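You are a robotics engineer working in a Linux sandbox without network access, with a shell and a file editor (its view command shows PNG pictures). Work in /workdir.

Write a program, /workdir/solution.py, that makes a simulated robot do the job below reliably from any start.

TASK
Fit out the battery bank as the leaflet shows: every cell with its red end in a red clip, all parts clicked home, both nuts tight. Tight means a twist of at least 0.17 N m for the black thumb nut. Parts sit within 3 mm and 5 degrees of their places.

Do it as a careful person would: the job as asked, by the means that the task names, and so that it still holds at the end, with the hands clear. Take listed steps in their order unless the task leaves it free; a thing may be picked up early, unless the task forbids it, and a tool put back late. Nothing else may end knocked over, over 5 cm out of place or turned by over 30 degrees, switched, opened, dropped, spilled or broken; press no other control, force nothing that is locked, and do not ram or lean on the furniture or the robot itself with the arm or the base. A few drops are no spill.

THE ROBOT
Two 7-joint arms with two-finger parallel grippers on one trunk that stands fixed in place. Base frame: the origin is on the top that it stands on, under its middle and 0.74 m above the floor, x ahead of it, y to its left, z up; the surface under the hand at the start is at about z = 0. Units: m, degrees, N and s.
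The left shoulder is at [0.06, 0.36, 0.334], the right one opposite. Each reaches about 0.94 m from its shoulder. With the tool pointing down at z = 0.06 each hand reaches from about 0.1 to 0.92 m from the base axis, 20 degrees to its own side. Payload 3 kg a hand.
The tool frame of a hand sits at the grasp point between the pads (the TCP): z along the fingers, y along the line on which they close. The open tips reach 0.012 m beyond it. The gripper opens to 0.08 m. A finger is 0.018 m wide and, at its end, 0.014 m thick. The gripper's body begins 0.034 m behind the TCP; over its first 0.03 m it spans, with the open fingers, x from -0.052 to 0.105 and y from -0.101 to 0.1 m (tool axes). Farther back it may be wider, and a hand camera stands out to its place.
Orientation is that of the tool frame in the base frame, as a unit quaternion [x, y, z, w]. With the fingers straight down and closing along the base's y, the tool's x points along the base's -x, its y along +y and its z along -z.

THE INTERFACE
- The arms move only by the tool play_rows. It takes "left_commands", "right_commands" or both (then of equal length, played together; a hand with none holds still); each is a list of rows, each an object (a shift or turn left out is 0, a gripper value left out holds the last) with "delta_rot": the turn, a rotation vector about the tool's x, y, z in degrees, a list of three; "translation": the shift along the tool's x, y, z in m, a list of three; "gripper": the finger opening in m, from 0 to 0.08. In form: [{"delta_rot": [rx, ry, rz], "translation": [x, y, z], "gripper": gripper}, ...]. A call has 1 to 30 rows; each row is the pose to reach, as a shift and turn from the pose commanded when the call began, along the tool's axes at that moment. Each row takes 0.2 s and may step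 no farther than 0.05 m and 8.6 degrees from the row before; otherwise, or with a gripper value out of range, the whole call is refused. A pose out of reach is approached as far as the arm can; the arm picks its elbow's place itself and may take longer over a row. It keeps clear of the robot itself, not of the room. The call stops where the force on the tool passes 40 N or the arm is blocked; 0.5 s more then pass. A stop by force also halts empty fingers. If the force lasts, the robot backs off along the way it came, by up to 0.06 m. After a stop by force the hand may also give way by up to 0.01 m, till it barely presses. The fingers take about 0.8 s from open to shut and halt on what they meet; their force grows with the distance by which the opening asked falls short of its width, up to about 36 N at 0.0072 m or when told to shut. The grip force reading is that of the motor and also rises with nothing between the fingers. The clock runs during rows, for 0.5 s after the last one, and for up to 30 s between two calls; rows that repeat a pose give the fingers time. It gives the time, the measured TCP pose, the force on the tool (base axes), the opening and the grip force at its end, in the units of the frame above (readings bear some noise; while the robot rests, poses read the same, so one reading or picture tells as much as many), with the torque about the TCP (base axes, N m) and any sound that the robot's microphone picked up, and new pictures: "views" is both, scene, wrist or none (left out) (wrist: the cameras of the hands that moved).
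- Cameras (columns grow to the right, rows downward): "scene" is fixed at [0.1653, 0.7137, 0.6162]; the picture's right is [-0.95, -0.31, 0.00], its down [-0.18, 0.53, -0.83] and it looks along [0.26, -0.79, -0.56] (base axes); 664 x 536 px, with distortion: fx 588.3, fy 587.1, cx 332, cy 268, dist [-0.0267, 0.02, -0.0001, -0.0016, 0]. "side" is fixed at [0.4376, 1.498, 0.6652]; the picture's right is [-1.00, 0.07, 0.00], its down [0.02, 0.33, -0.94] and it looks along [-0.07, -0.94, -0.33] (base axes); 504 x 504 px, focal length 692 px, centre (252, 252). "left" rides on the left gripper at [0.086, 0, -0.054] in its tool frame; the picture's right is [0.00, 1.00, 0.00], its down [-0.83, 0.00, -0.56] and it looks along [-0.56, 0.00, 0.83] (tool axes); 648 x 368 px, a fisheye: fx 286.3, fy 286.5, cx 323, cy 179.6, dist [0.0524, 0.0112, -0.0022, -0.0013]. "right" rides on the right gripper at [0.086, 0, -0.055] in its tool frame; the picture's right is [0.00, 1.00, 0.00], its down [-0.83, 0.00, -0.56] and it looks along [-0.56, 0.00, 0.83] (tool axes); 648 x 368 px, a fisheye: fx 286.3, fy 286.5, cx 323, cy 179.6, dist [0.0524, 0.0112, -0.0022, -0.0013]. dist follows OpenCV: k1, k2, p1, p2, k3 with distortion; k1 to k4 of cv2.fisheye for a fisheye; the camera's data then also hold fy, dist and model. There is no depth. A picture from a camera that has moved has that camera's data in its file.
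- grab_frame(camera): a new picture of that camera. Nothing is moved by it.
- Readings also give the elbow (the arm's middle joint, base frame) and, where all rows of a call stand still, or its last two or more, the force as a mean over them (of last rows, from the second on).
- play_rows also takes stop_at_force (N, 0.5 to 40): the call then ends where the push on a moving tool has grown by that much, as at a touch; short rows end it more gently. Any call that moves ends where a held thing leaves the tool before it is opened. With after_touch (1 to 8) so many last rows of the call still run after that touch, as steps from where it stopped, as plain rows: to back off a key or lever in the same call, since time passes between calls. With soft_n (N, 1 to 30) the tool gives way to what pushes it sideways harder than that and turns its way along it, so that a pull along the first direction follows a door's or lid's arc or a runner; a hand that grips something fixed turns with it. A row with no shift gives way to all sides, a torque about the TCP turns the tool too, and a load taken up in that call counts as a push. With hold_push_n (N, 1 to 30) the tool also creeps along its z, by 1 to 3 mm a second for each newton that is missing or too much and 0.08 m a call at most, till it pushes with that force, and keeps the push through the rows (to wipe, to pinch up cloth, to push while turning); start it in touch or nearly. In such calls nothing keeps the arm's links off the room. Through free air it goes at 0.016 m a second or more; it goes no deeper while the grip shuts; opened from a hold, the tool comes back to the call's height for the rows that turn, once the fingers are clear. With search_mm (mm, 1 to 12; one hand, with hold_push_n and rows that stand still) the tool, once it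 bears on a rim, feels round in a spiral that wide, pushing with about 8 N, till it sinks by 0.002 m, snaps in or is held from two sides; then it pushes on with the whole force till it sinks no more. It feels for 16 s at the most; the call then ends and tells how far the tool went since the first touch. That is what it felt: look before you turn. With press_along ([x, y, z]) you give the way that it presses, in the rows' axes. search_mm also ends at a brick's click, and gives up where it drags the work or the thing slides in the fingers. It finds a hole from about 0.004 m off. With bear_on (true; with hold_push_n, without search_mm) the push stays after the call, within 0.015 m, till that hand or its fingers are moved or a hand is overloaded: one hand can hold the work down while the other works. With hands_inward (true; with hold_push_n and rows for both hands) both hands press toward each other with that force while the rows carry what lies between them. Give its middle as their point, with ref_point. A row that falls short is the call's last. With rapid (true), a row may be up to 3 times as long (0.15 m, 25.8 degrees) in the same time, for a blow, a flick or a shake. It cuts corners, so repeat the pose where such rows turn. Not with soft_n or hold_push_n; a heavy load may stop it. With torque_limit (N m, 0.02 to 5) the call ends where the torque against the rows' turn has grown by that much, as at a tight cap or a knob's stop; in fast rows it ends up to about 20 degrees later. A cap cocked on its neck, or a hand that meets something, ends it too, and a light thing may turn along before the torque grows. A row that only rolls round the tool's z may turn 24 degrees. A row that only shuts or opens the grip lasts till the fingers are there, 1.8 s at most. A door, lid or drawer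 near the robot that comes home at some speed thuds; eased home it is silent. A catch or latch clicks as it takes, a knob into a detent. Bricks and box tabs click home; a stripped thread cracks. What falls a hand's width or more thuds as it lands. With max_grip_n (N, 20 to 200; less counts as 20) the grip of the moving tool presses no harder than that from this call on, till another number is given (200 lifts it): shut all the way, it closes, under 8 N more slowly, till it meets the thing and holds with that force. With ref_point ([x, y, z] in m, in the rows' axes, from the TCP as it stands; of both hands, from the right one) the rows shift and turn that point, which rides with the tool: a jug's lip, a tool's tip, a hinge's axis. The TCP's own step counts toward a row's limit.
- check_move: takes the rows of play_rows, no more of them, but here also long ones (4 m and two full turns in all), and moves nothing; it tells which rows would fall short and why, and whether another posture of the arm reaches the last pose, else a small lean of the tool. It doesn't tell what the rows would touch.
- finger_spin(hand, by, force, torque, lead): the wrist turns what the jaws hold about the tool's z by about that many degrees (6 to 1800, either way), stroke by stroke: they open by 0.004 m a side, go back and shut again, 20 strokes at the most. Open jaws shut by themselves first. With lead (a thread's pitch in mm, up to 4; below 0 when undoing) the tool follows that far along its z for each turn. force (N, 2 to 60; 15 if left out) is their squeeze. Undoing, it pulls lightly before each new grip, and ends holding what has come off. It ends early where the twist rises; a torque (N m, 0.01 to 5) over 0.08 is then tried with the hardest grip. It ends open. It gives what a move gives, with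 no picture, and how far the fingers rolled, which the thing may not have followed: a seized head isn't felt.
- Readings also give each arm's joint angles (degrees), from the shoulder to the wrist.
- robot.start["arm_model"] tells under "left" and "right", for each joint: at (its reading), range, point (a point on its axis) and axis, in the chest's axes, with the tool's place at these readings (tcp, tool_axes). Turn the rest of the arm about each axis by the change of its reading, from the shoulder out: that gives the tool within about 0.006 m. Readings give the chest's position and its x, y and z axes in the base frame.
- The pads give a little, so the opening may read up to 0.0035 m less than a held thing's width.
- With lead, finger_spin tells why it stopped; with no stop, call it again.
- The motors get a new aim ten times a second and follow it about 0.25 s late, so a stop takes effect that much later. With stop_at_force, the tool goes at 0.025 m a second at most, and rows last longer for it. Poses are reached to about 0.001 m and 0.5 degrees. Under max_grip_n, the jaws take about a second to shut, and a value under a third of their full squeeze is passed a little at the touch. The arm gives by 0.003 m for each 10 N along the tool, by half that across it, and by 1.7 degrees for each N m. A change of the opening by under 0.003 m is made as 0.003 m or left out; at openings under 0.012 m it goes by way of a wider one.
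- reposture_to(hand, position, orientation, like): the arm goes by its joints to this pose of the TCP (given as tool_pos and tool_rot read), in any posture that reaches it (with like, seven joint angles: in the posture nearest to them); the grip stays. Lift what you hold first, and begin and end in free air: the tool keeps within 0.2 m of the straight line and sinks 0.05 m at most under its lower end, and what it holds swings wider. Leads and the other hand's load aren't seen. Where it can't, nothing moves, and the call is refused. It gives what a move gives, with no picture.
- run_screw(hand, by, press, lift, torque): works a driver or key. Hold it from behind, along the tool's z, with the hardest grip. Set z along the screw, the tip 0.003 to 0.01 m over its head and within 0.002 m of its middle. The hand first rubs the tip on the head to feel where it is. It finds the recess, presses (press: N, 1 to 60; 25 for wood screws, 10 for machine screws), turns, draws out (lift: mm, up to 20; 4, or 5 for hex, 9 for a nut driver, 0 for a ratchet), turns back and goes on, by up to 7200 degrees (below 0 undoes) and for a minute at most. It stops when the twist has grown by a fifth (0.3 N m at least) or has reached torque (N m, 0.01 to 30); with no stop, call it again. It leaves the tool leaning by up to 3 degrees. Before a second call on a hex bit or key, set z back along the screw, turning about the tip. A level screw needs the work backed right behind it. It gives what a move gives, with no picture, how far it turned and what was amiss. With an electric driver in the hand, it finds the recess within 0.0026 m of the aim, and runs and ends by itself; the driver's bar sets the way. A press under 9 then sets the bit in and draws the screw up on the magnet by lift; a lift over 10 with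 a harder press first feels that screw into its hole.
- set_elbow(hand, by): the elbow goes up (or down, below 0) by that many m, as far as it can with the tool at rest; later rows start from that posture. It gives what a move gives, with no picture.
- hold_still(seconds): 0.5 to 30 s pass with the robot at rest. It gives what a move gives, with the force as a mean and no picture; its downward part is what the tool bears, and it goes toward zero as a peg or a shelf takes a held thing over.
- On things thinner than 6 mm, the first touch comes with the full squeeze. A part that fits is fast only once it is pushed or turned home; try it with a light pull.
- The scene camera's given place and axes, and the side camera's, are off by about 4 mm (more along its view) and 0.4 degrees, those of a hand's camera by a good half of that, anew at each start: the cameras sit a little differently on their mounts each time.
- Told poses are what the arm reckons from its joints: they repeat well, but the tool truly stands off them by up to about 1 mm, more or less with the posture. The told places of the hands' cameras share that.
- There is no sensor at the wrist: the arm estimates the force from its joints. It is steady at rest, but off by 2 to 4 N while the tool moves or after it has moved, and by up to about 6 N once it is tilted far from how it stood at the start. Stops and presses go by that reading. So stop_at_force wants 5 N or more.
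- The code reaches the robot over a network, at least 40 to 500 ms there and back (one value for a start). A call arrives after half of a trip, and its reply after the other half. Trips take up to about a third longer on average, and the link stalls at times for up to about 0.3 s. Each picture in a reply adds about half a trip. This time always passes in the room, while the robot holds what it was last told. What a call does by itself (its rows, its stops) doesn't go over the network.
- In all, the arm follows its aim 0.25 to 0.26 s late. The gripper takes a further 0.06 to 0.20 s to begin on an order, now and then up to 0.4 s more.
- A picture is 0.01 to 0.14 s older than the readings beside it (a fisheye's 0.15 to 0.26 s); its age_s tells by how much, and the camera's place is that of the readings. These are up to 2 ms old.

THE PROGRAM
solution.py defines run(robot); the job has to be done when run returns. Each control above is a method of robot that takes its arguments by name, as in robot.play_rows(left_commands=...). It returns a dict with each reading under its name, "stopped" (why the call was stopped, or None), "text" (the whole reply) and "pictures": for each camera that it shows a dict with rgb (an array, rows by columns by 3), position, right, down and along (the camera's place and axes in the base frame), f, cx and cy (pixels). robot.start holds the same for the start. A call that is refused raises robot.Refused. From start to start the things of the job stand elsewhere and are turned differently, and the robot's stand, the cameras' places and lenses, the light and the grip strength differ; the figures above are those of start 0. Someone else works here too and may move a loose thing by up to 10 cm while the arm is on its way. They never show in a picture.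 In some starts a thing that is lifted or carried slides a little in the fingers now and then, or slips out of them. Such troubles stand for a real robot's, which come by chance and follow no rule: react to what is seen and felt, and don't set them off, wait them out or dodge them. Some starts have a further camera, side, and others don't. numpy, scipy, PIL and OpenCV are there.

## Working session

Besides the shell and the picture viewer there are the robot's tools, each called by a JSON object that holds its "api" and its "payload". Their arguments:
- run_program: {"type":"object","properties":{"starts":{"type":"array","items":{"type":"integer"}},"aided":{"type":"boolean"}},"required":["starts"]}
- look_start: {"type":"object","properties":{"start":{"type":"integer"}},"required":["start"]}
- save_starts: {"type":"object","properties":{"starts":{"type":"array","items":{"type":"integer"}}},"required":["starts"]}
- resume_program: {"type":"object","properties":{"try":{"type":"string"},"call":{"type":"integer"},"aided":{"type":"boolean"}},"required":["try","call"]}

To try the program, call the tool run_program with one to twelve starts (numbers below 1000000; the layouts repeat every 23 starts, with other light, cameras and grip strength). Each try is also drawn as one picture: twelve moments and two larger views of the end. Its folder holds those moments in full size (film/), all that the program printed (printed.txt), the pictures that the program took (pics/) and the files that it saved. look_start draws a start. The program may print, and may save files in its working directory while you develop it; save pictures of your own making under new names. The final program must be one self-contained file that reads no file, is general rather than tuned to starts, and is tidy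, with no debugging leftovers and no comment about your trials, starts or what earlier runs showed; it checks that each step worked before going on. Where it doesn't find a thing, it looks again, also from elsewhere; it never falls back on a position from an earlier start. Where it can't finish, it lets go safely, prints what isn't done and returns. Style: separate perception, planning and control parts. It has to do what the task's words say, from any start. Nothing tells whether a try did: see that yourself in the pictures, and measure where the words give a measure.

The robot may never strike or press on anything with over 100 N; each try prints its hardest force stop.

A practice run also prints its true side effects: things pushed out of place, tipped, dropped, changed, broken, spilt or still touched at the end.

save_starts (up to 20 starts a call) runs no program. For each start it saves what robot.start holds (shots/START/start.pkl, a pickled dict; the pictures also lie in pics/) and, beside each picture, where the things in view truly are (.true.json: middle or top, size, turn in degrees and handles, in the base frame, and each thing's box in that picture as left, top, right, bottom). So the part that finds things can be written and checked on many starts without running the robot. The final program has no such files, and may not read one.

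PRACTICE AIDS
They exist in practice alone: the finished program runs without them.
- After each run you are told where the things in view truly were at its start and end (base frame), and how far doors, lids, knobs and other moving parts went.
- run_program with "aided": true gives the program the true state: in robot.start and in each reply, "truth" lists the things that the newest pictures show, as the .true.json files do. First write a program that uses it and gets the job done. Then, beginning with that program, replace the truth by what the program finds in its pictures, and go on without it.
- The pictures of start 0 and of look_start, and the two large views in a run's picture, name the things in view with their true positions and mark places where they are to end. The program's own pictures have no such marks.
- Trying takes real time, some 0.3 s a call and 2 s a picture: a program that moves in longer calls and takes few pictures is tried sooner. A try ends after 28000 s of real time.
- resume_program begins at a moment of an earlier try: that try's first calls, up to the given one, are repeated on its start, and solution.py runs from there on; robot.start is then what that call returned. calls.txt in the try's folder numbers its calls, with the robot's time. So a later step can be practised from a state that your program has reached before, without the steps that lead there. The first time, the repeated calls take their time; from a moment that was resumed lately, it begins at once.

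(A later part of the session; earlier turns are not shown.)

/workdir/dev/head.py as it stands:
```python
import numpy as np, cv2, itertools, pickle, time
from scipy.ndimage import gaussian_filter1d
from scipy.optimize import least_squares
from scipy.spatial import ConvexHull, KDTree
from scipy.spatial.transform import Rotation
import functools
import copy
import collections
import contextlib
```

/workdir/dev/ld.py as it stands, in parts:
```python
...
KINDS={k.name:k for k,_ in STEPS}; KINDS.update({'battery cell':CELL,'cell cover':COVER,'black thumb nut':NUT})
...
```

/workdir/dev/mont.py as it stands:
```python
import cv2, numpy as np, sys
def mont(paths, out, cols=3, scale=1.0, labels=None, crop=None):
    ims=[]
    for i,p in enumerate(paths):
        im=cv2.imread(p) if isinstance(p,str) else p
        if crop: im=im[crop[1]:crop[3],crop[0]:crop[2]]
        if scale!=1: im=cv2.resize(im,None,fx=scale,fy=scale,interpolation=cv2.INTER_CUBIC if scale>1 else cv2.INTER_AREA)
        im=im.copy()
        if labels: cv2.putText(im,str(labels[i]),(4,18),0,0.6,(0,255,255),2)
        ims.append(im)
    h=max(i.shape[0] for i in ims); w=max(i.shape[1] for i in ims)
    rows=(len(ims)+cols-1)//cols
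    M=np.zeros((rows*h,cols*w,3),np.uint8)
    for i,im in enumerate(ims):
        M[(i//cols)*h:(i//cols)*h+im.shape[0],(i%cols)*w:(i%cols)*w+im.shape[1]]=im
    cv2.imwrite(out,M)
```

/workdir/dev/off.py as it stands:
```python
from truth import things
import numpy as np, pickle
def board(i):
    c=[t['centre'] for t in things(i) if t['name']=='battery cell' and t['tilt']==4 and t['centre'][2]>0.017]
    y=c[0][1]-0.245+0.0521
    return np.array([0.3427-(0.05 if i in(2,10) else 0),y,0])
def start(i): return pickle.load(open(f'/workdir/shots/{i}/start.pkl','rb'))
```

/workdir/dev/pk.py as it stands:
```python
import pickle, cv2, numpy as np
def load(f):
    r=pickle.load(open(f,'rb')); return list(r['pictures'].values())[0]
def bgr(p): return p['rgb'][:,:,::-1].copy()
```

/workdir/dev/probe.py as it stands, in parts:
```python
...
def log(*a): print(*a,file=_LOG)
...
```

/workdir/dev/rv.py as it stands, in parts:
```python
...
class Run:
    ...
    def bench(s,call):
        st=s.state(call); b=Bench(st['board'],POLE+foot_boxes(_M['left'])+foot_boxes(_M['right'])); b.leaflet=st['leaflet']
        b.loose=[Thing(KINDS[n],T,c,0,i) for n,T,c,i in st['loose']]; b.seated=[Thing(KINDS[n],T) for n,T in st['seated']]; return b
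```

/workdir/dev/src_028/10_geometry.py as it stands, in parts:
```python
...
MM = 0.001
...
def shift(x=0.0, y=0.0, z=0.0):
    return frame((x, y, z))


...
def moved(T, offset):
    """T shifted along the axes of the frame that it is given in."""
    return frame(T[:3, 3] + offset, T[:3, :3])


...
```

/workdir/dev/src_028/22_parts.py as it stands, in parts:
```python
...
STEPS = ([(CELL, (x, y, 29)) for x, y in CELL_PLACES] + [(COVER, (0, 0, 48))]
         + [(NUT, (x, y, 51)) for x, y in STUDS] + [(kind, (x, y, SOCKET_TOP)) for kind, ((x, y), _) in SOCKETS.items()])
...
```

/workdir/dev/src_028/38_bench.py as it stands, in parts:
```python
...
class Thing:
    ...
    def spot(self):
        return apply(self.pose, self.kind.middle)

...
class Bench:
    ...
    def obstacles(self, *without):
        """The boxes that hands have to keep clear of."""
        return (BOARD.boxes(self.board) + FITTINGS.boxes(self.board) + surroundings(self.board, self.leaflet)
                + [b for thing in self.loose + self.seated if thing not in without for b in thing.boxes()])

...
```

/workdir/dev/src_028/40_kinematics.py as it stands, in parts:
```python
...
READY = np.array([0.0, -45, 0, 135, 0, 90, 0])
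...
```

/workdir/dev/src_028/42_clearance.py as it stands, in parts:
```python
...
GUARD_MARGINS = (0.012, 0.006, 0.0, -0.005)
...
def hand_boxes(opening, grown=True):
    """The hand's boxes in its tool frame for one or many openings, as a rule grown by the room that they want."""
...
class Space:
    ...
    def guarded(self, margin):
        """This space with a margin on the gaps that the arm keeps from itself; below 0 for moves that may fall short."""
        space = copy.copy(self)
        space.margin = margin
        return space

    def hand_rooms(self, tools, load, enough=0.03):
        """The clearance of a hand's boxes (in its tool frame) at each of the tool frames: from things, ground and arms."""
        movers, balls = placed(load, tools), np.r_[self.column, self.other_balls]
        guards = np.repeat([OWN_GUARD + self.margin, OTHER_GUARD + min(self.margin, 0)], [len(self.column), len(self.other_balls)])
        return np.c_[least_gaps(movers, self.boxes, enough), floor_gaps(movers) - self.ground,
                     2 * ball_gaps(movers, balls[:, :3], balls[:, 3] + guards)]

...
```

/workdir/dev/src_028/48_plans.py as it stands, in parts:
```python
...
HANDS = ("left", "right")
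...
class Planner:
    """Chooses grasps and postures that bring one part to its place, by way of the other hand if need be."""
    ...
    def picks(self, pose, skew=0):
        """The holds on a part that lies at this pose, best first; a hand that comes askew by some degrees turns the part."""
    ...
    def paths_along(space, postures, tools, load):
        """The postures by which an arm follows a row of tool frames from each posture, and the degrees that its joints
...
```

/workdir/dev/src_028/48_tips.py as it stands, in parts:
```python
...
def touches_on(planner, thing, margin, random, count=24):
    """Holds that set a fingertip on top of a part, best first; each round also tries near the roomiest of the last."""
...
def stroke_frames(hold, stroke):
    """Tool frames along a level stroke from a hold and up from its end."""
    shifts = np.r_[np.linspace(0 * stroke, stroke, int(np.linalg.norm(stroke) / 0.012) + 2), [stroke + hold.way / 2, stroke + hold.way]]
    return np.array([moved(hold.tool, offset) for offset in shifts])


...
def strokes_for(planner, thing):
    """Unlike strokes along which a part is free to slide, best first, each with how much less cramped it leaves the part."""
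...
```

{"api": "run_program", "payload": {"starts": [50,57,45,38], "aided": true}}

```text
start 50: the program ran to its end; ended at 2996 s after 1049 calls; force stops 0; side effects: none; picture: runs/028_start50/film.png
truly, at the start (base frame, m): cell cover middle [0.497, -0.268, 0.011], turned -87.0 degrees; yellow fuse middle [0.192, -0.355, 0.005], turned 101.0 degrees; green fuse middle [0.266, -0.703, 0.005], turned 137.0 degrees; orange fuse middle [0.511, -0.623, 0.005], turned 20.0 degrees; blue fuse middle [0.55, -0.508, 0.005], turned -122.0 degrees; black relay middle [0.171, -0.452, 0.014], turned -21.0 degrees; purple relay middle [0.135, -0.596, 0.014], turned -154.0 degrees; volt meter middle [0.446, -0.465, 0.013], turned -136.0 degrees; charging module middle [0.379, -0.726, 0.015], turned 174.0 degrees; isolator link middle [0.205, -0.694, 0.008], turned 71.0 degrees; battery cell middle [0.108, 0.009, 0.011], turned 31.0 degrees; battery cell middle [0.3, -0.055, 0.018], turned 90.0 degrees; battery cell middle [0.34, -0.055, 0.018], turned -90.0 degrees; battery cell middle [0.378, -0.055, 0.018], turned -90.0 degrees; battery cell middle [0.399, -0.113, 0.01], turned -176.0 degrees; battery cell middle [0.532, -0.029, 0.011], turned 97.0 degrees
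truly, at the end (base frame, m): cell cover middle [0.343, -0.247, 0.059], turned -90.0 degrees; yellow fuse middle [0.176, -0.368, 0.005], turned 101.0 degrees; green fuse middle [0.257, -0.198, 0.032], turned -90.0 degrees; orange fuse middle [0.257, -0.228, 0.032], turned -90.0 degrees; blue fuse middle [0.258, -0.258, 0.032], turned -90.0 degrees; black relay middle [0.375, -0.386, 0.034], turned -90.0 degrees; purple relay middle [0.375, -0.435, 0.034], turned -91.0 degrees; volt meter middle [0.317, -0.41, 0.03], turned -90.0 degrees; charging module middle [0.257, -0.41, 0.031], turned -90.0 degrees; isolator link middle [0.257, -0.312, 0.036], turned 90.0 degrees; battery cell middle [0.379, -0.208, 0.028], turned -90.0 degrees; battery cell middle [0.307, -0.208, 0.029], turned -90.0 degrees; battery cell middle [0.343, -0.288, 0.029], turned -90.0 degrees; battery cell middle [0.379, -0.288, 0.029], turned -90.0 degrees; battery cell middle [0.307, -0.288, 0.029], turned -90.0 degrees; battery cell middle [0.343, -0.208, 0.029], turned -90.0 degrees
Trying again: the cell is no longer where it was.
Trying again: the right arm was stopped on its way.
Trying again: the right arm was stopped on its way.
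Trying again: the charging module did not find its way in.
Trying again: the right arm has no way to where it is needed.
Trying again: no way was found to bring the yellow fuse to its place.
Trying again: no way was found to bring the yellow fuse to its place.
Trying again: no way was found to bring the yellow fuse to its place.
Trying again: no way was found to bring the yellow fuse to its place.
Trying again: no way was found to bring the yellow fuse to its place.
Trying again: no way was found to bring the yellow fuse to its place.
Trying again: no way was found to bring the yellow fuse to its place.
Trying again: no way was found to bring the yellow fuse to its place.
Trying again: no way was found to bring the yellow fuse to its place.
Trying again: no way was found to bring the yellow fuse to its place.
Trying again: no way was found to bring the yellow fuse to its place.
Trying again: no way was found to bring the yellow fuse to its place.
the yellow fuse could not be put in its place
Trying again: the isolator link has slipped out of the right hand.
All parts are in their places and both nuts are tight.
0:91 1:40 2:30 3:46 4:44 5:96 6:69 7:272 8:291 9:127 10:79 11:119 12:185 13:FAIL 14:106 15:97 16:136 17:119 | t 2996 pics 227 cpu 968

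start 57: the program ran to its end; ended at 1954 s after 839 calls; force stops 1, the hardest at 40 N; side effects: none; picture: runs/028_start57/film.png
truly, at the start (base frame, m): cell cover middle [0.514, 0.012, 0.011], turned -88.0 degrees; yellow fuse middle [0.234, -0.184, 0.012], turned -91.0 degrees; green fuse middle [0.291, -0.398, 0.005], turned -88.0 degrees; orange fuse middle [0.115, -0.211, 0.005], turned -63.0 degrees; blue fuse middle [0.412, -0.184, 0.005], turned -55.0 degrees; black relay middle [0.499, -0.363, 0.014], turned -175.0 degrees; purple relay middle [0.309, -0.183, 0.018], turned 88.0 degrees; volt meter middle [0.368, -0.358, 0.013], turned -5.0 degrees; charging module middle [0.374, -0.43, 0.015], turned -150.0 degrees; isolator link middle [0.605, -0.279, 0.008], turned 20.0 degrees; battery cell middle [0.213, 0.27, 0.011], turned -113.0 degrees; battery cell middle [0.3, 0.245, 0.018], turned 90.0 degrees; battery cell middle [0.34, 0.245, 0.018], turned -90.0 degrees; battery cell middle [0.378, 0.245, 0.018], turned -90.0 degrees; battery cell middle [0.416, 0.245, 0.018], turned 90.0 degrees; battery cell middle [0.459, 0.154, 0.011], turned -176.0 degrees
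truly, at the end (base frame, m): cell cover middle [0.343, 0.051, 0.059], turned -90.0 degrees; yellow fuse middle [0.257, 0.132, 0.032], turned -90.0 degrees; green fuse middle [0.257, 0.102, 0.032], turned 90.0 degrees; orange fuse middle [0.257, 0.072, 0.032], turned -90.0 degrees; blue fuse middle [0.257, 0.042, 0.032], turned 90.0 degrees; black relay middle [0.375, -0.086, 0.034], turned -90.0 degrees; purple relay middle [0.375, -0.135, 0.034], turned -90.0 degrees; volt meter middle [0.317, -0.11, 0.03], turned -90.0 degrees; charging module middle [0.257, -0.11, 0.031], turned -90.0 degrees; isolator link middle [0.257, -0.012, 0.036], turned -90.0 degrees; battery cell middle [0.379, 0.092, 0.029], turned -90.0 degrees; battery cell middle [0.307, 0.092, 0.029], turned -90.0 degrees; battery cell middle [0.343, 0.012, 0.029], turned -90.0 degrees; battery cell middle [0.379, 0.012, 0.029], turned -90.0 degrees; battery cell middle [0.343, 0.092, 0.029], turned -90.0 degrees; battery cell middle [0.307, 0.012, 0.029], turned -90.0 degrees
Trying again: the left arm has no way to where it is needed.
Trying again: the green fuse has slipped out of the left hand.
Trying again: the right arm was stopped on its way.
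All parts are in their places and both nuts are tight.
0:48 1:33 2:28 3:32 4:32 5:100 6:49 7:288 8:256 9:73 10:46 11:106 12:63 13:146 14:157 15:109 16:175 17:70 | t 1954 pics 187 cpu 230

start 45: the program ran to its end; ended at 1805 s after 771 calls; force stops 0; side effects: none; picture: runs/028_start45/film.png
truly, at the start (base frame, m): cell cover middle [0.497, -0.072, 0.011], turned -88.0 degrees; yellow fuse middle [0.145, -0.129, 0.005], turned 112.0 degrees; green fuse middle [0.054, -0.24, 0.005], turned -116.0 degrees; orange fuse middle [0.3, -0.503, 0.005], turned 83.0 degrees; blue fuse middle [0.242, -0.486, 0.005], turned -143.0 degrees; black relay middle [0.174, -0.458, 0.014], turned -139.0 degrees; purple relay middle [0.595, -0.407, 0.014], turned 54.0 degrees; volt meter middle [0.461, -0.241, 0.014], turned -130.0 degrees; charging module middle [0.331, -0.447, 0.018], turned 99.0 degrees; isolator link middle [0.456, -0.459, 0.008], turned -35.0 degrees; battery cell middle [0.119, 0.063, 0.011], turned 36.0 degrees; battery cell middle [0.3, 0.145, 0.018], turned 90.0 degrees; battery cell middle [0.34, 0.145, 0.018], turned -90.0 degrees; battery cell middle [0.378, 0.145, 0.018], turned -90.0 degrees; battery cell middle [0.416, 0.145, 0.018], turned 90.0 degrees; battery cell middle [0.511, 0.093, 0.011], turned -144.0 degrees
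truly, at the end (base frame, m): cell cover middle [0.343, -0.048, 0.059], turned -90.0 degrees; yellow fuse middle [0.257, 0.032, 0.032], turned -90.0 degrees; green fuse middle [0.257, 0.002, 0.032], turned 90.0 degrees; orange fuse middle [0.257, -0.028, 0.032], turned -90.0 degrees; blue fuse middle [0.258, -0.058, 0.032], turned 90.0 degrees; black relay middle [0.375, -0.186, 0.034], turned -90.0 degrees; purple relay middle [0.375, -0.234, 0.035], turned -89.0 degrees; volt meter middle [0.317, -0.21, 0.03], turned -90.0 degrees; charging module middle [0.257, -0.21, 0.031], turned -90.0 degrees; isolator link middle [0.257, -0.112, 0.036], turned 90.0 degrees; battery cell middle [0.379, -0.008, 0.029], turned -90.0 degrees; battery cell middle [0.379, -0.088, 0.029], turned -90.0 degrees; battery cell middle [0.307, -0.088, 0.029], turned -90.0 degrees; battery cell middle [0.343, -0.088, 0.029], turned -90.0 degrees; battery cell middle [0.307, -0.008, 0.029], turned -90.0 degrees; battery cell middle [0.343, -0.008, 0.029], turned -90.0 degrees
Trying again: the isolator link did not find its way in.
All parts are in their places and both nuts are tight.
0:34 1:39 2:30 3:34 4:29 5:28 6:31 7:258 8:260 9:88 10:95 11:47 12:69 13:81 14:117 15:86 16:131 17:124 | t 1804 pics 165 cpu 285

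start 38: the program ran to its end; ended at 1957 s after 760 calls; force stops 0; side effects: none; picture: runs/028_start38/film.png
truly, at the start (base frame, m): cell cover middle [0.502, 0.042, 0.011], turned -88.0 degrees; yellow fuse middle [0.131, -0.057, 0.005], turned 170.0 degrees; green fuse middle [0.186, 0.059, 0.005], turned -34.0 degrees; orange fuse middle [0.095, -0.219, 0.005], turned 161.0 degrees; blue fuse middle [0.136, 0.0, 0.005], turned 113.0 degrees; black relay middle [0.205, -0.417, 0.014], turned -25.0 degrees; purple relay middle [0.362, -0.442, 0.014], turned 29.0 degrees; volt meter middle [0.457, -0.375, 0.014], turned 104.0 degrees; charging module middle [0.351, -0.185, 0.02], turned -156.0 degrees; isolator link middle [0.106, -0.142, 0.008], turned -25.0 degrees; battery cell middle [0.099, 0.089, 0.011], turned 85.0 degrees; battery cell middle [0.3, 0.245, 0.018], turned 90.0 degrees; battery cell middle [0.34, 0.245, 0.018], turned -90.0 degrees; battery cell middle [0.378, 0.245, 0.018], turned -90.0 degrees; battery cell middle [0.416, 0.245, 0.018], turned 90.0 degrees; battery cell middle [0.454, 0.245, 0.018], turned -90.0 degrees
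truly, at the end (base frame, m): cell cover middle [0.343, 0.052, 0.059], turned -90.0 degrees; yellow fuse middle [0.257, 0.132, 0.032], turned 90.0 degrees; green fuse middle [0.257, 0.102, 0.032], turned -90.0 degrees; orange fuse middle [0.257, 0.072, 0.032], turned -90.0 degrees; blue fuse middle [0.257, 0.042, 0.032], turned 90.0 degrees; black relay middle [0.375, -0.086, 0.034], turned -90.0 degrees; purple relay middle [0.375, -0.135, 0.034], turned -90.0 degrees; volt meter middle [0.317, -0.11, 0.03], turned -90.0 degrees; charging module middle [0.257, -0.11, 0.031], turned -90.0 degrees; isolator link middle [0.257, -0.012, 0.036], turned -90.0 degrees; battery cell middle [0.379, 0.092, 0.029], turned -90.0 degrees; battery cell middle [0.379, 0.012, 0.028], turned -90.0 degrees; battery cell middle [0.307, 0.012, 0.029], turned -90.0 degrees; battery cell middle [0.343, 0.012, 0.028], turned -90.0 degrees; battery cell middle [0.307, 0.092, 0.029], turned -90.0 degrees; battery cell middle [0.343, 0.092, 0.029], turned -90.0 degrees
All parts are in their places and both nuts are tight.
0:35 1:38 2:33 3:34 4:35 5:39 6:35 7:278 8:282 9:117 10:77 11:76 12:46 13:166 14:108 15:94 16:98 17:117 | t 1957 pics 172 cpu 230
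```

```bash
cd /workdir; cat > dev/cl.sh <<'EOF'
#!/bin/bash
# cl.sh RUN : compact whole log
sed -e "s/'stop_at_force'/saf/; s/the force on the tool changed by as much as was asked[^']*/F/; s/array(//g; s/'//g; s/  */ /g; s/\[ /[/g; s/np.float64//g" /workdir/runs/$1/log.txt
EOF
chmod +x dev/cl.sh; dev/cl.sh 028_start50 | awk '/^bearings/{f=1} /=== step 0 /{f=0} f' | grep -v "repo .*\] *$" | grep -v "^plan .* None" | cut -c1-190 | head -40; echo ......; dev/cl.sh 028_start50 | awk '/=== step 13 /{f=1} /=== step 14 /{f=0} f' | grep -v "^plan .* None" | grep -v "repo .*\] *$" | cut -c1-190 | head -40
```

```text
bearings [342.9 -248.2 -0. ] 19s [(cell, (189, 222, 11), 0.7), (cell, (-237, 256, 12), 0.9), (cell, (35, 193, 19), 0.9), (cell, (-3, 194, 15), 0.9), (cell, (-43, 190, 22), 0.9), (cell, (58, 
inspect black relay [-175.1 -202.2 16.7] -> black relay [-175.7 -201.9 14. ] cr 1.08 lead 185 flat 1 err [0.3 0.4 -0. ] tilt 90/90 6.3s view 48
touches 0.012 24 0.8s
drag (right, (49.0), (0.08), [-110., -83., 116., 160., 65., 88., -64.]), [15.7, -179.3, 0. ])) 2.3s
 #50 check every row is in reach
last look black relay view 51 [0.5 0.4 -0.2] q 0.77 err [0.8 0.8 -0.2] tilt 90/90
 #52 108 play r {saf: 7, n: 7, d: [3.3, 0.1, 46.6])} p [-187.7 -252.3 52.2] f [-0.9 2.3 0.9] w 80.1 
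 #53 110 play r {saf: 6, n: 6, d: [-7.9, 0.9, 7.1])} p [-187.1 -252.6 47.2] f [-0.6 3.1 1.4] w 80.1 {stopped: F}
 #54 117 play r {saf: 25, n: 27, d: [-26.7, -73.6, -16.8])} p [-180.6 -331.1 46.6] f [-0.1 6. 7.2] w 80.1 
 #55 123 play r {saf: 25, n: 26, d: [-24.8, -72.6, -17.8])} p [-174. -410.2 47. ] f [-0.5 2.7 4.6] w 80.1 
 #56 126 play r {saf: 25, n: 12, d: [-6.7, -19.6, -4.8])} p [-171.6 -431.7 46.8] f [-1.9 3.1 5.6] w 80.1 
 #57 128 play r {n: 6, d: [1.7, 0.1, -51.3])} p [-136. -439.6 81.1] f [-1. 1.3 -0.8] w 80.1 
inspect black relay [-159.6 -380.9 14. ] -> black relay [-160. -380.6 14. ] cr 1.26 lead 280 flat 1 err [-0.3 0.7 0. ] tilt 90/90 9.2s view 64
inspect yellow fuse [-149.4 -112.5 7.2] -> yellow fuse [-150. -112.3 4.6] cr 1.16 lead 545 flat 1 err [-0.3 -0.3 -0.5] tilt 90/90 3.8s view 72
touches 0.012 24 1.9s
drag (left, (33.0), (0.08), [70., 62., 5., 71., 41., 40., 72.]), [-10.4, -6. , 0. ])) 9.6s
 #78 check every row is in reach
last look yellow fuse view 79 [0.7 0.3 -0.2] q 0.89 err [0.4 0. -0.6] tilt 90/90
 #80 194 play l {saf: 7, n: 7, d: [2.4, -1.2, 45.8])} p [-112.7 -156.8 35.2] f [0.8 0.3 1.1] w 80.1 
 #81 196 play l {saf: 6, n: 7, d: [-6.3, 1.5, 9.1])} p [-112.6 -157.3 30.2] f [1.8 -0.7 1.2] w 80.1 {stopped: F}
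 #82 199 play l {saf: 25, n: 10, d: [9.1, 0.8, 8.1])} p [-121.4 -162.7 29.7] f [1.8 0.3 6.4] w 80.1 
 #83 201 play l {n: 6, d: [0. , -0.3, -52.5])} p [-102.3 -143.2 72. ] f [-0.1 -1.1 1.6] w 80.1 
inspect yellow fuse [-159. -117.6 4.6] -> yellow fuse [-159.3 -116.5 4.5] cr 1.33 lead 618 flat 1 err [0.4 0.6 -0.5] tilt 90/90 3.5s view 90
inspect yellow fuse [-159.3 -116.5 4.5] -> yellow fuse [-159.5 -116.2 4.5] cr 1.29 lead 615 flat 1 err [0.2 0.9 -0.5] tilt 90/90 3.3s view 100
touches 0.012 24 2.0s
touches 0.006 24 2.3s
drag (right, (43.0), (0.08), [-0., 10., 5., 171., -49., 43., 20.]), [-6.9, -9.8, 0. ])) 13.8s
 #103 check every row is in reach
last look yellow fuse view 104 [-1. -1. -0.1] q 0.88 err [-0.7 -0.1 -0.6] tilt 90/90
 #105 259 play r {saf: 7, n: 7, d: [4.8, -1.2, 47.6])} p [-119. -155.5 40.5] f [1.1 0.4 -0.9] w 80.1 
 #106 261 play r {saf: 6, n: 7, d: [-7.8, 2.4, 8.3])} p [-118.9 -155.5 34.7] f [1.4 -0.4 0.7] w 79.8 {stopped: F}
 #107 264 play r {saf: 25, n: 10, d: [6.9, -2.9, 9.6])} p [-125. -164.1 34. ] f [3. 2. 8.2] w 79.8 
 #108 266 play r {n: 6, d: [0.2, 0.3, -52.4])} p [-104. -137.2 71.6] f [0.5 -0.7 -2. ] w 80.1 
inspect yellow fuse [-165.5 -124.9 4.5] -> yellow fuse [-166.4 -125.5 4.5] cr 0.97 lead 612 flat 1 err [-0.7 -0.4 -0.5] tilt 90/90 3.4s view 114
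inspect yellow fuse [-166.4 -125.5 4.5] -> yellow fuse [-166.4 -125.4 4.5] cr 1.01 lead 536 flat 1 err [-0.8 -0.3 -0.5] tilt 90/90 3.3s view 121
touches 0.012 1 2.7s
touches 0.006 0 2.4s
touches 0.0 3 3.6s
touches -0.005 22 7.5s
drag (right, (20.0), (0.08), [53., 26., -28., 167., 151., -5., 35.]), [32.1, -119.8, 0. ])) 25.9s
......
=== step 13 yellow fuse call 716 t 1871
inspect yellow fuse [-166.4 -125.4 4.5] -> yellow fuse [-166.5 -125.6 4.5] cr 1.06 lead 602 flat 1 err [-0.8 -0.5 -0.5] tilt 90/90 2.2s view 724
any pick None 0.2s
touches 0.012 0 3.1s
touches 0.006 0 3.0s
touches 0.0 4 3.1s
touches -0.005 14 4.0s
drag None 20.6s
TROUBLE no way was found to bring the yellow fuse to its place 
inspect yellow fuse [-166.5 -125.6 4.5] -> yellow fuse [-166.7 -125.3 4.5] cr 1.02 lead 615 flat 1 err [-1. -0.2 -0.5] tilt 90/90 2.0s view 731
any pick None 0.3s
touches 0.012 0 3.6s
touches 0.006 0 3.2s
touches 0.0 0 2.9s
touches -0.005 24 3.7s
drag (right, (11.0), (0.08), [30., 20., -23., 167., 154., -2., 21.]), [-0., -84., 0.])) 19.5s
 #732 1947 play r {grip: 80.0} p [-73.2 -170.3 116.8] f [-1.4 2.1 0.5] w 80.1 
 #736 check right hand would fall short: row 2, 3, 4, 5, 6, 7, 8, 9, 10 (row 2: the arm would meet the robots body; short by 0.023 m and 0.0 degrees; another pos
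touches 0.012 0 3.1s
touches 0.006 0 3.0s
touches 0.0 0 3.4s
touches -0.005 23 4.1s
drag None 20.2s
TROUBLE no way was found to bring the yellow fuse to its place 
 #737 1978 play r {saf: 15, n: 5, d: [-4.2, 4.3, -29.4])} p [-136.4 -203. 87.7] f [1.1 1.5 0.2] w 80.1 
inspect yellow fuse [-166.7 -125.3 4.5] -> yellow fuse [-166.3 -125.2 4.5] cr 1.02 lead 599 flat 1 err [-0.6 -0.1 -0.5] tilt 90/90 2.1s view 745
any pick None 0.2s
touches 0.012 0 3.2s
touches 0.006 0 3.0s
touches 0.0 0 3.1s
touches -0.005 24 3.1s
drag (right, (11.0), (0.08), [28., 21., -24., 167., 155., -2., 18.]), [-0., -84., 0.])) 18.7s
 #748 check right hand would fall short: row 1, 2, 3, 4, 5, 6, 7, 8, 9, 10 (row 1: the arm would meet the robots body; short by 0.004 m and 0.0 degrees; another 
touches 0.012 0 3.8s
touches 0.006 0 3.3s
touches 0.0 0 3.0s
touches -0.005 24 3.9s
drag (right, (11.0), (0.08), [28., 21., -23., 167., 155., -2., 20.]), [-0., -84., 0.])) 20.4s
 #753 check right hand would fall short: row 1, 2, 3, 4, 5, 6, 7, 8, 9, 10 (row 1: the arm would meet the robots body; short by 0.005 m and 0.0 degrees; another 
touches 0.012 0 3.3s
```

View /workdir/runs/028_start50/film.png

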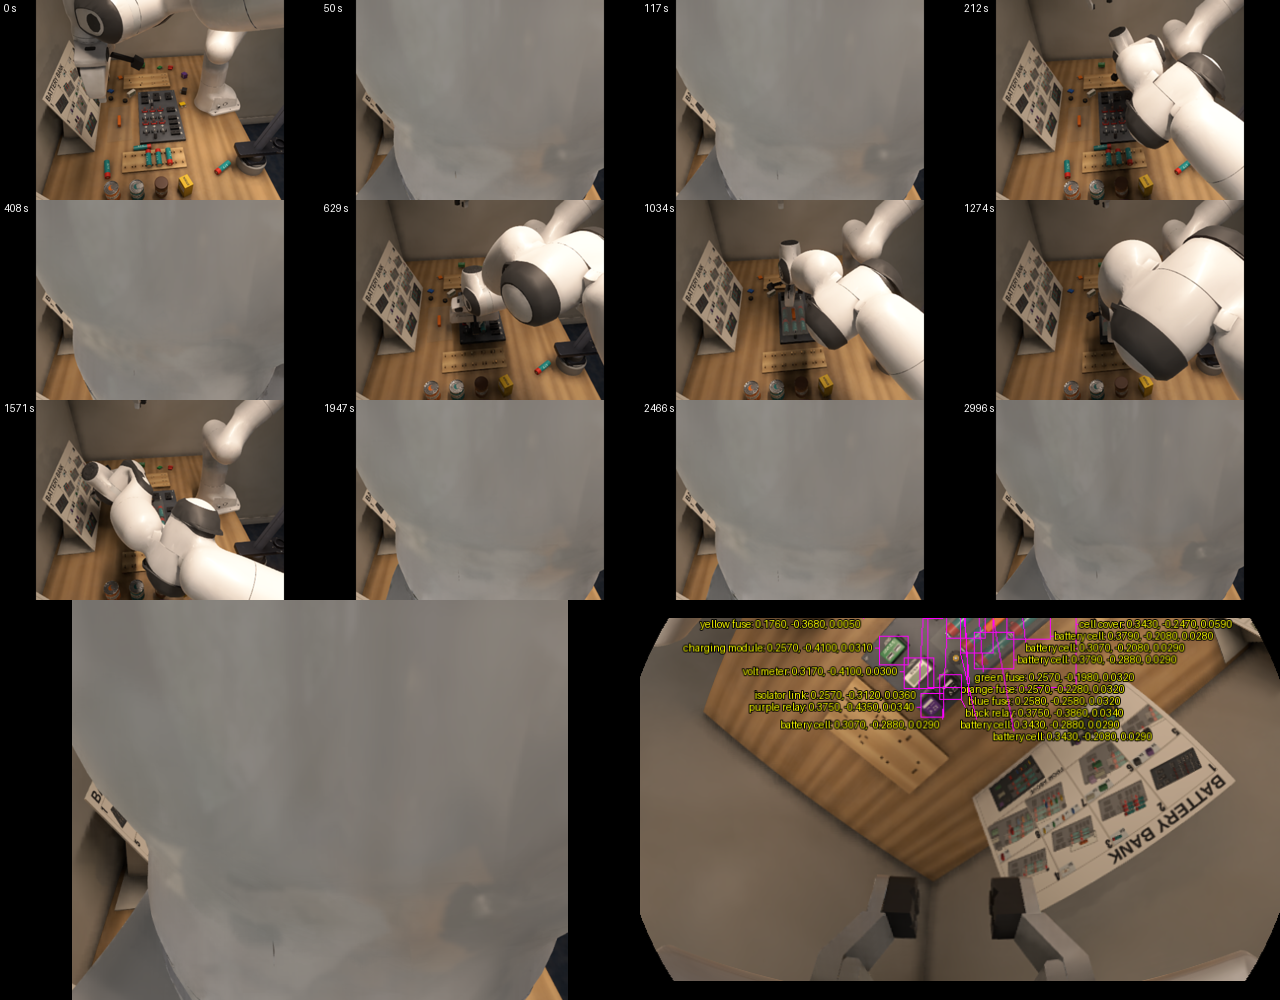

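```bash
cd /workdir/dev; cat > z39.py <<'EOF'
from rv import *
from ld import _M
r=Run('028_start50'); b=r.bench(min(x[2] for x in r.rec if x[0]=='state'))
kind=KINDS['yellow fuse']; th=next(t for t in b.loose if t.kind is kind); th.pose=[x for x in r.rec if x[0]=='last' and x[2]==79][0][3]
print([(t.kind.name,(t.spot[:2]*1000).round().astype(int).tolist()) for t in b.loose if t.spot[0]<0.3])
pl=next(p for k,p in STEPS if k is kind)
P=Planner(_M,b.obstacles(th),{h:READY for h in HANDS},kind,b.board@shift(*np.array(pl)*MM))
S=strokes_for(P,th); print(len(S),[((s[:2]*1000).round().astype(int).tolist(),round(float(g),1)) for s,g in S[:14]])
for m in GUARD_MARGINS[:3]:
    T=touches_on(P,th,m,np.random.default_rng(0)); print(m,collections.Counter(h.hand for h in T))
    for s,g in S[:8]:
        why=collections.Counter()
        for h in T:
            sp=P.spaces[h.hand].guarded(m); tools=stroke_frames(h,s); load=hand_boxes(h.opening); R=sp.hand_rooms(tools,load,0.002).min(0)
            why[h.hand[0]+('TGB'[R.argmin()] if R.min()<=0.001 else 'ok' if P.paths_along(sp,h.path[-1:],tools,load)[1].any() else 'P')]+=1
        print('   ',(s[:2]*1000).round(),dict(why),len(P.picks(moved(th.pose,s))))
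EOF
export OMP_NUM_THREADS=1 OPENBLAS_NUM_THREADS=1; python z39.py
```

```text
[('cell', [107, 9]), ('cell', [300, -58]), ('green fuse', [268, -705]), ('black relay', [182, -628]), ('purple relay', [139, -593]), ('isolator link', [207, -690]), ('yellow fuse', [193, -360])]
94 [([0, -212], 6.2), ([-18, 211], 6.2), ([-15, -171], 5.0), ([-73, 199], 5.1), ([-30, 169], 4.7), ([-64, -177], 4.3), ([-12, -131], 3.8), ([-23, 130], 3.6), ([-122, -174], 3.9), ([-122, 174], 3.9), ([-73, 156], 3.6), ([-51, -139], 3.4), ([-17, 98], 2.8), ([-17, -98], 2.8)]
0.012 Counter({'left': 22, 'right': 2})
    [  -0. -212.] {'lB': 16, 'lT': 6, 'rB': 1, 'rT': 1} 66
    [-18. 211.] {'lT': 5, 'lB': 17, 'rT': 2} 100
    [ -15. -171.] {'lB': 20, 'lT': 2, 'rB': 2} 82
    [-73. 199.] {'lB': 22, 'rB': 2} 100
    [-30. 169.] {'lB': 21, 'lT': 1, 'rB': 2} 100
    [ -64. -177.] {'lB': 22, 'rB': 2} 84
    [ -12. -131.] {'lB': 20, 'lT': 2, 'rB': 2} 88
    [-23. 130.] {'lB': 21, 'lT': 1, 'rB': 2} 100
0.006 Counter({'left': 15, 'right': 9})
    [  -0. -212.] {'lB': 10, 'lP': 1, 'lT': 4, 'rB': 5, 'rT': 4} 66
    [-18. 211.] {'lB': 11, 'lT': 4, 'rB': 5, 'rok': 1, 'rT': 3} 100
    [ -15. -171.] {'lB': 12, 'lT': 3, 'rB': 5, 'rT': 4} 82
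    [-73. 199.] {'lB': 15, 'rB': 9} 100
    [-30. 169.] {'lB': 14, 'lT': 1, 'rB': 6, 'rT': 3} 100
    [ -64. -177.] {'lB': 15, 'rB': 8, 'rT': 1} 84
    [ -12. -131.] {'lB': 13, 'lT': 2, 'rB': 5, 'rT': 4} 88
    [-23. 130.] {'lB': 14, 'lT': 1, 'rB': 6, 'rT': 3} 100
0.0 Counter({'right': 16, 'left': 8})
    [  -0. -212.] {'rB': 9, 'lT': 4, 'lB': 4, 'rP': 4, 'rok': 1, 'rT': 2} 66
    [-18. 211.] {'rB': 12, 'lT': 3, 'rP': 1, 'lB': 5, 'rok': 2, 'rT': 1} 100
    [ -15. -171.] {'rB': 14, 'lT': 3, 'lB': 5, 'rP': 1, 'rT': 1} 82
    [-73. 199.] {'rB': 16, 'lB': 8} 100
    [-30. 169.] {'rB': 14, 'lB': 8, 'rP': 1, 'rT': 1} 100
    [ -64. -177.] {'rB': 16, 'lB': 8} 84
    [ -12. -131.] {'rB': 14, 'lT': 3, 'lB': 5, 'rP': 1, 'rT': 1} 88
    [-23. 130.] {'rB': 14, 'lB': 8, 'rP': 1, 'rT': 1} 100
```

```bash
cd /workdir; ls; ls dev | head -100; wc -l src/*.py; cat src/48_tips.py
```

```text
dev
log.txt
pics
runs
shots
solution.py
src
start0
view
b1.py
b2.py
ba.py
ba_D0.pkl
ba_T.pkl
build.py
c1.py
c2.py
c3.py
c4.py
cal
cam0.py
cl.sh
colours.pkl
cv1.py
cv2_.py
cv3.py
cv4.py
cv5.py
dims.py
e1.py
e2.py
e3.py
e30.py
e4.py
e5.py
ed.py
f1.py
f2.py
f3.py
f4.py
f_a.txt
f_b.txt
feas.py
feasA.txt
feasB.txt
g1.py
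g2.py
head.py
k2.py
k3.py
kin.py
l1.py
ld.py
lg.sh
lib0.py
m2.py
m3.py
m4.py
m5.py
m6.py
meas.py
mont.py
n1.py
n2.py
nb.py
off.py
p1.py
p2.py
p3.py
p4.py
p5.py
p6.py
p7.py
pall.sh
pb.sh
pk.py
probe.py
prof.py
pv.py
r1.py
r2.py
r3.py
r4.py
r5.py
r6.py
rv.py
s1.py
s2.py
sall.sh
src_019
src_022
src_023
src_026
src_027
src_028
t1.py
tr.py
truth.py
v1.py
v2.py
v3.py
v4.py
v5.py
v6.py
v7.py
vis.py
w1.py
w2.py
x.py
    63 src/10_geometry.py
   147 src/20_shapes.py
   108 src/22_parts.py
   143 src/30_camera.py
    70 src/31_colour.py
   148 src/32_fit.py
   147 src/34_board.py
   223 src/36_poses.py
   216 src/38_bench.py
   132 src/40_kinematics.py
   197 src/42_clearance.py
    90 src/44_routes.py
    69 src/46_grasps.py
   309 src/48_plans.py
   148 src/48_tips.py
    37 src/48_turns.py
    53 src/49_viewpoints.py
   126 src/50_control.py
    97 src/52_crew.py
   123 src/54_finding.py
   163 src/56_handling.py
   251 src/58_fitting.py
    57 src/60_job.py
  3117 total


# ======================================================================================
# Planning: drawing a part into the open with a fingertip, and setting a part down
# ======================================================================================

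def top_of(thing, aside=np.zeros(3)):
    """The point of a part's upper side that lies over its middle, or this far beside it."""
    over = thing.spot + aside + EZ * 0.1
    return over - EZ * min(ray_depths(over, -EZ[None], np.array(thing.boxes(["body"])), np.zeros((0, 4))).min(), 0.2)


def touch_points(thing):
    """Where a fingertip may press on a part: over its middle, or on a level top not too near the rim."""
    ring = np.array([turn(EZ, angle)[:3, 0] for angle in range(0, 360, 30)])
    middle = top_of(thing)
    return np.array([middle] + [middle + aside for aside in np.r_[ring * 0.004, ring * 0.007, ring * 0.01]
                                if all(abs(top_of(thing, aside + 0.0035 * side)[2] - middle[2]) < 0.001 for side in ring)])


def fingertip_frames(points, draws):
    """Tool frames that have the lowest part of a fingertip at one of the points; with their openings and costs.

    Each draw is a yaw, a pitch and a roll (degrees), whether the hand is open, and the number of a point.
    """
    pitch, roll = np.round(np.clip(draws[:, 1:3], (-64, -36), (64, 36)).T / 4) * 4
    tools = np.tile(np.eye(4), (len(draws), 1, 1))
    tools[:, :3, :3] = Rotation.from_euler("ZYX", np.c_[draws[:, 0], 180 + pitch, roll], degrees=True).as_matrix()
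    openings, chosen = FULL_OPENING * (roll != 0) * draws[:, 3], points[draws[:, 4].astype(int)]
    corners = np.c_[np.sign(tools[:, 2, :2].round(6)) * np.c_[np.full(len(draws), 0.009), 0.014 + openings / 2],
                    np.full(len(draws), -FINGER_REACH)]
    tools[:, :3, 3] = chosen + np.einsum("nij,nj->ni", tools[:, :3, :3], corners)
    return tools, openings, lean_of(tools) / 15 + 1.5 * (openings > 0) + 150 * np.linalg.norm(chosen - points[0], axis=1)


def fingertip_draws(count, points, random):
    """Random ways to hold a fingertip to a part; some are nearly upright and on its middle."""
    wild = np.arange(count) > count / 8
    leans = random.uniform(-1, 1, (count, 2)) * (64, 36) * np.where(wild, 1, 0.2)[:, None]
    return np.c_[random.uniform(0, 360, count), leans, random.random(count) < 0.6, random.integers(len(points), size=count) * wild]


def touches_on(planner, thing, margin, random, count=24):
    """Holds that set a fingertip on top of a part, best first; each round also tries near the roomiest of the last."""
    points, found, roomiest = touch_points(thing), [], np.zeros((0, 5))
    spaces = [planner.spaces[hand].guarded(margin) for hand in HANDS]
    slants = [EZ * 0.028 + turn(EZ, angle)[:3, 0] * 0.03 for angle in range(0, 360, 60)]
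    for _ in range(6):
        near = np.repeat(roomiest, 6, 0)
        draws = np.r_[fingertip_draws(4000, points, random), near + random.normal(size=near.shape) * (7, 5, 4, 0, 0)]
        tools, openings, costs = fingertip_frames(points, draws)
        room = np.array([space.hand_room(tools, hand_boxes(openings), 0.02) for space in spaces])
        roomiest = draws[np.argsort(0.008 * random.random(len(draws)) - np.minimum(room.max(0), 0.002))[:150]]
        costs = np.where(room > 0.001, costs + 400 * np.maximum(0.005 - room, 0) + 40 * (0.02 - room), np.inf)
        for side, k in zip(*np.unravel_index(np.argsort(costs, axis=None)[:np.isfinite(costs).sum()], costs.shape)):
            hold = Hold(HANDS[side], None, 0.0, costs[side, k], tools[k], openings[k],
                        [unit(EZ * up - tools[k, :3, 2]) * planner.HOVER for up in (0, 1, 100)] + slants)
            cost = hold.family not in planner.barred and planner.find_path(spaces[side], hold)
            if cost and planner.spaces[hold.hand].room(hold.path[0], hand_boxes(hold.opening))[0] > 0.005:
                hold.cost += 0.4 * cost
                found.append(hold)
                if len(found) == count:
                    return sorted(found, key=lambda hold: hold.cost)
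    return sorted(found, key=lambda hold: hold.cost)


def stroke_frames(hold, stroke):
    """Tool frames along a level stroke from a hold and up from its end."""
    shifts = np.r_[np.linspace(0 * stroke, stroke, int(np.linalg.norm(stroke) / 0.012) + 2), [stroke + hold.way / 2, stroke + hold.way]]
    return np.array([moved(hold.tool, offset) for offset in shifts])


def can_stroke(planner, hold, stroke, margin):
    """Whether the arm has room to make a stroke from a hold and to lift off."""
    space, tools, load = planner.spaces[hold.hand].guarded(margin), stroke_frames(hold, stroke), hand_boxes(hold.opening)
    return space.hand_room(tools, load, 0.002).min() > 0.001 and planner.paths_along(space, hold.path[-1:], tools, load)[1].any()


def crampedness(planner, boxes, frames, needed=()):
    """For a part's boxes carried by each frame: its gap to other things, and how badly a hand, or all needed, get at it."""
    movers = placed(boxes, frames)
    spots = movers[:, 0, 3]
    gaps = least_gaps(movers, planner.boxes, 0.05)
    tall = point_gaps(spots * [1, 1, 0] + EZ * 0.07, planner.alone["right"].tall).min(1)
    away = {hand: np.linalg.norm((spots - model.shoulder)[:, :2], axis=1) for hand, model in planner.models.items()}
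    near = np.min(list(away.values()), 0)
    far = np.max([near] + [away[hand] for hand in needed], 0)
    return gaps, (3 * np.maximum(1 - gaps / 0.026, 0) + 0.5 * (1 - gaps / 0.05) + 4 * np.maximum(1 - tall / 0.135, 0)
                  + 12 * np.maximum(1 - near / 0.31, 0) + 12 * np.maximum(far / 0.68 - 1, 0))


def strokes_for(planner, thing):
    """Unlike strokes along which a part is free to slide, best first, each with how much less cramped it leaves the part."""
    lengths = np.r_[0, 3, 7, 12:220:8] * MM
    bearings = np.radians(np.arange(0, 360, 5))
    strokes = np.c_[np.cos(bearings), np.sin(bearings), 0 * bearings][:, None] * lengths[:, None]
    frames = np.array([frame(stroke) for stroke in strokes.reshape(-1, 3)])
    gaps, cramped = (v.reshape(strokes.shape[:2]) for v in crampedness(planner, np.array(thing.boxes(["body"])), frames))
    free = np.logical_and.accumulate(gaps > min(gaps[0, 0], 0.003) - 0.0015, 1) & (lengths > 0.01)
    if thing.kind is CELL:
        free &= np.abs(unit(strokes) @ thing.pose[:3, 1]) > 0.99
    strokes, gains, found = strokes[free], cramped[0, 0] - cramped[free], []
    for k in np.argsort(np.linalg.norm(strokes, axis=1) / 0.15 - gains):
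        if len(found) < 200 and all(np.linalg.norm(strokes[k] - other) > 0.25 * np.linalg.norm(strokes[k]) for other, _ in found):
            found.append((strokes[k], gains[k]))
    return found


def drag_of(planner, thing, random):
    """A hold and a stroke that draw a part over the bench toward where it can be grasped; None if there are no such."""
    strokes = strokes_for(planner, thing)
    for margin in GUARD_MARGINS if strokes else ():
        touches, found = touches_on(planner, thing, margin, random), []
        for stroke, gain in strokes if touches else ():
            picks = planner.picks(moved(thing.pose, stroke))
            hold = (picks or not found) and next((hold for hold in touches if can_stroke(planner, hold, stroke, margin)), None)
            planner.misses.clear()
            if hold and planner.plan(picks)[0]:
                return hold, stroke
            if hold:
                found.append((gain + 9 * any(map(planner.reaches, picks)), hold, stroke))
            if len(found) == 12:
                break
        gain, *drag = max(found, key=lambda option: option[0], default=[0])
        if gain > 0.3:
            return drag
    return None


def rest_for(planner, held, board, random):
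    """A hold at which a hand sets what it has on an open part of the bench, from where it gets to its place if can be."""
    shape, ahead = planner.kind.shape, held.grasp[:3, 2]
    under = max(shape.rests, key=lambda direction: direction @ ahead)
    lying = turn(EY, 180) @ inv(aimed((0, 0, 0), under if under @ ahead > 0.8 else ahead, held.grasp[:3, 1]))
    lying[2, 3] = max(-shape.lowest(lying), 0.0015 - floor_gaps(placed(hand_boxes(held.width), (lying @ held.grasp)[None]))[0])
    spots = np.c_[random.uniform(*np.transpose(WORK_AREA) * MM, (2000, 2)), np.zeros(2000)]
    poses = np.array([board @ frame(spot) @ turn(EZ, 15 * random.integers(24)) @ lying for spot in spots])
    seaters = [hand for hand in HANDS if planner.reached_seats(hand)]
    gaps, cramped = crampedness(planner, np.array(shape.boxes(np.eye(4))), poses, [held.hand] + seaters * (len(seaters) == 1))
    found = []
    for k in np.argsort(cramped + 9 * (gaps < 0.004))[:150]:
        hold = Hold(held.hand, held.grasp, held.width, 0, poses[k] @ held.grasp, min(held.width + 0.012, FULL_OPENING), (EZ * 0.06,))
        if (len(found) < 8 and gaps[k] > 0.004 and hold.family not in planner.barred
                and planner.find_path(planner.spaces[held.hand], hold)):
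            if planner.has_plan(poses[k]):
                return hold
            found.append(hold)
    return found[0] if found else None
```

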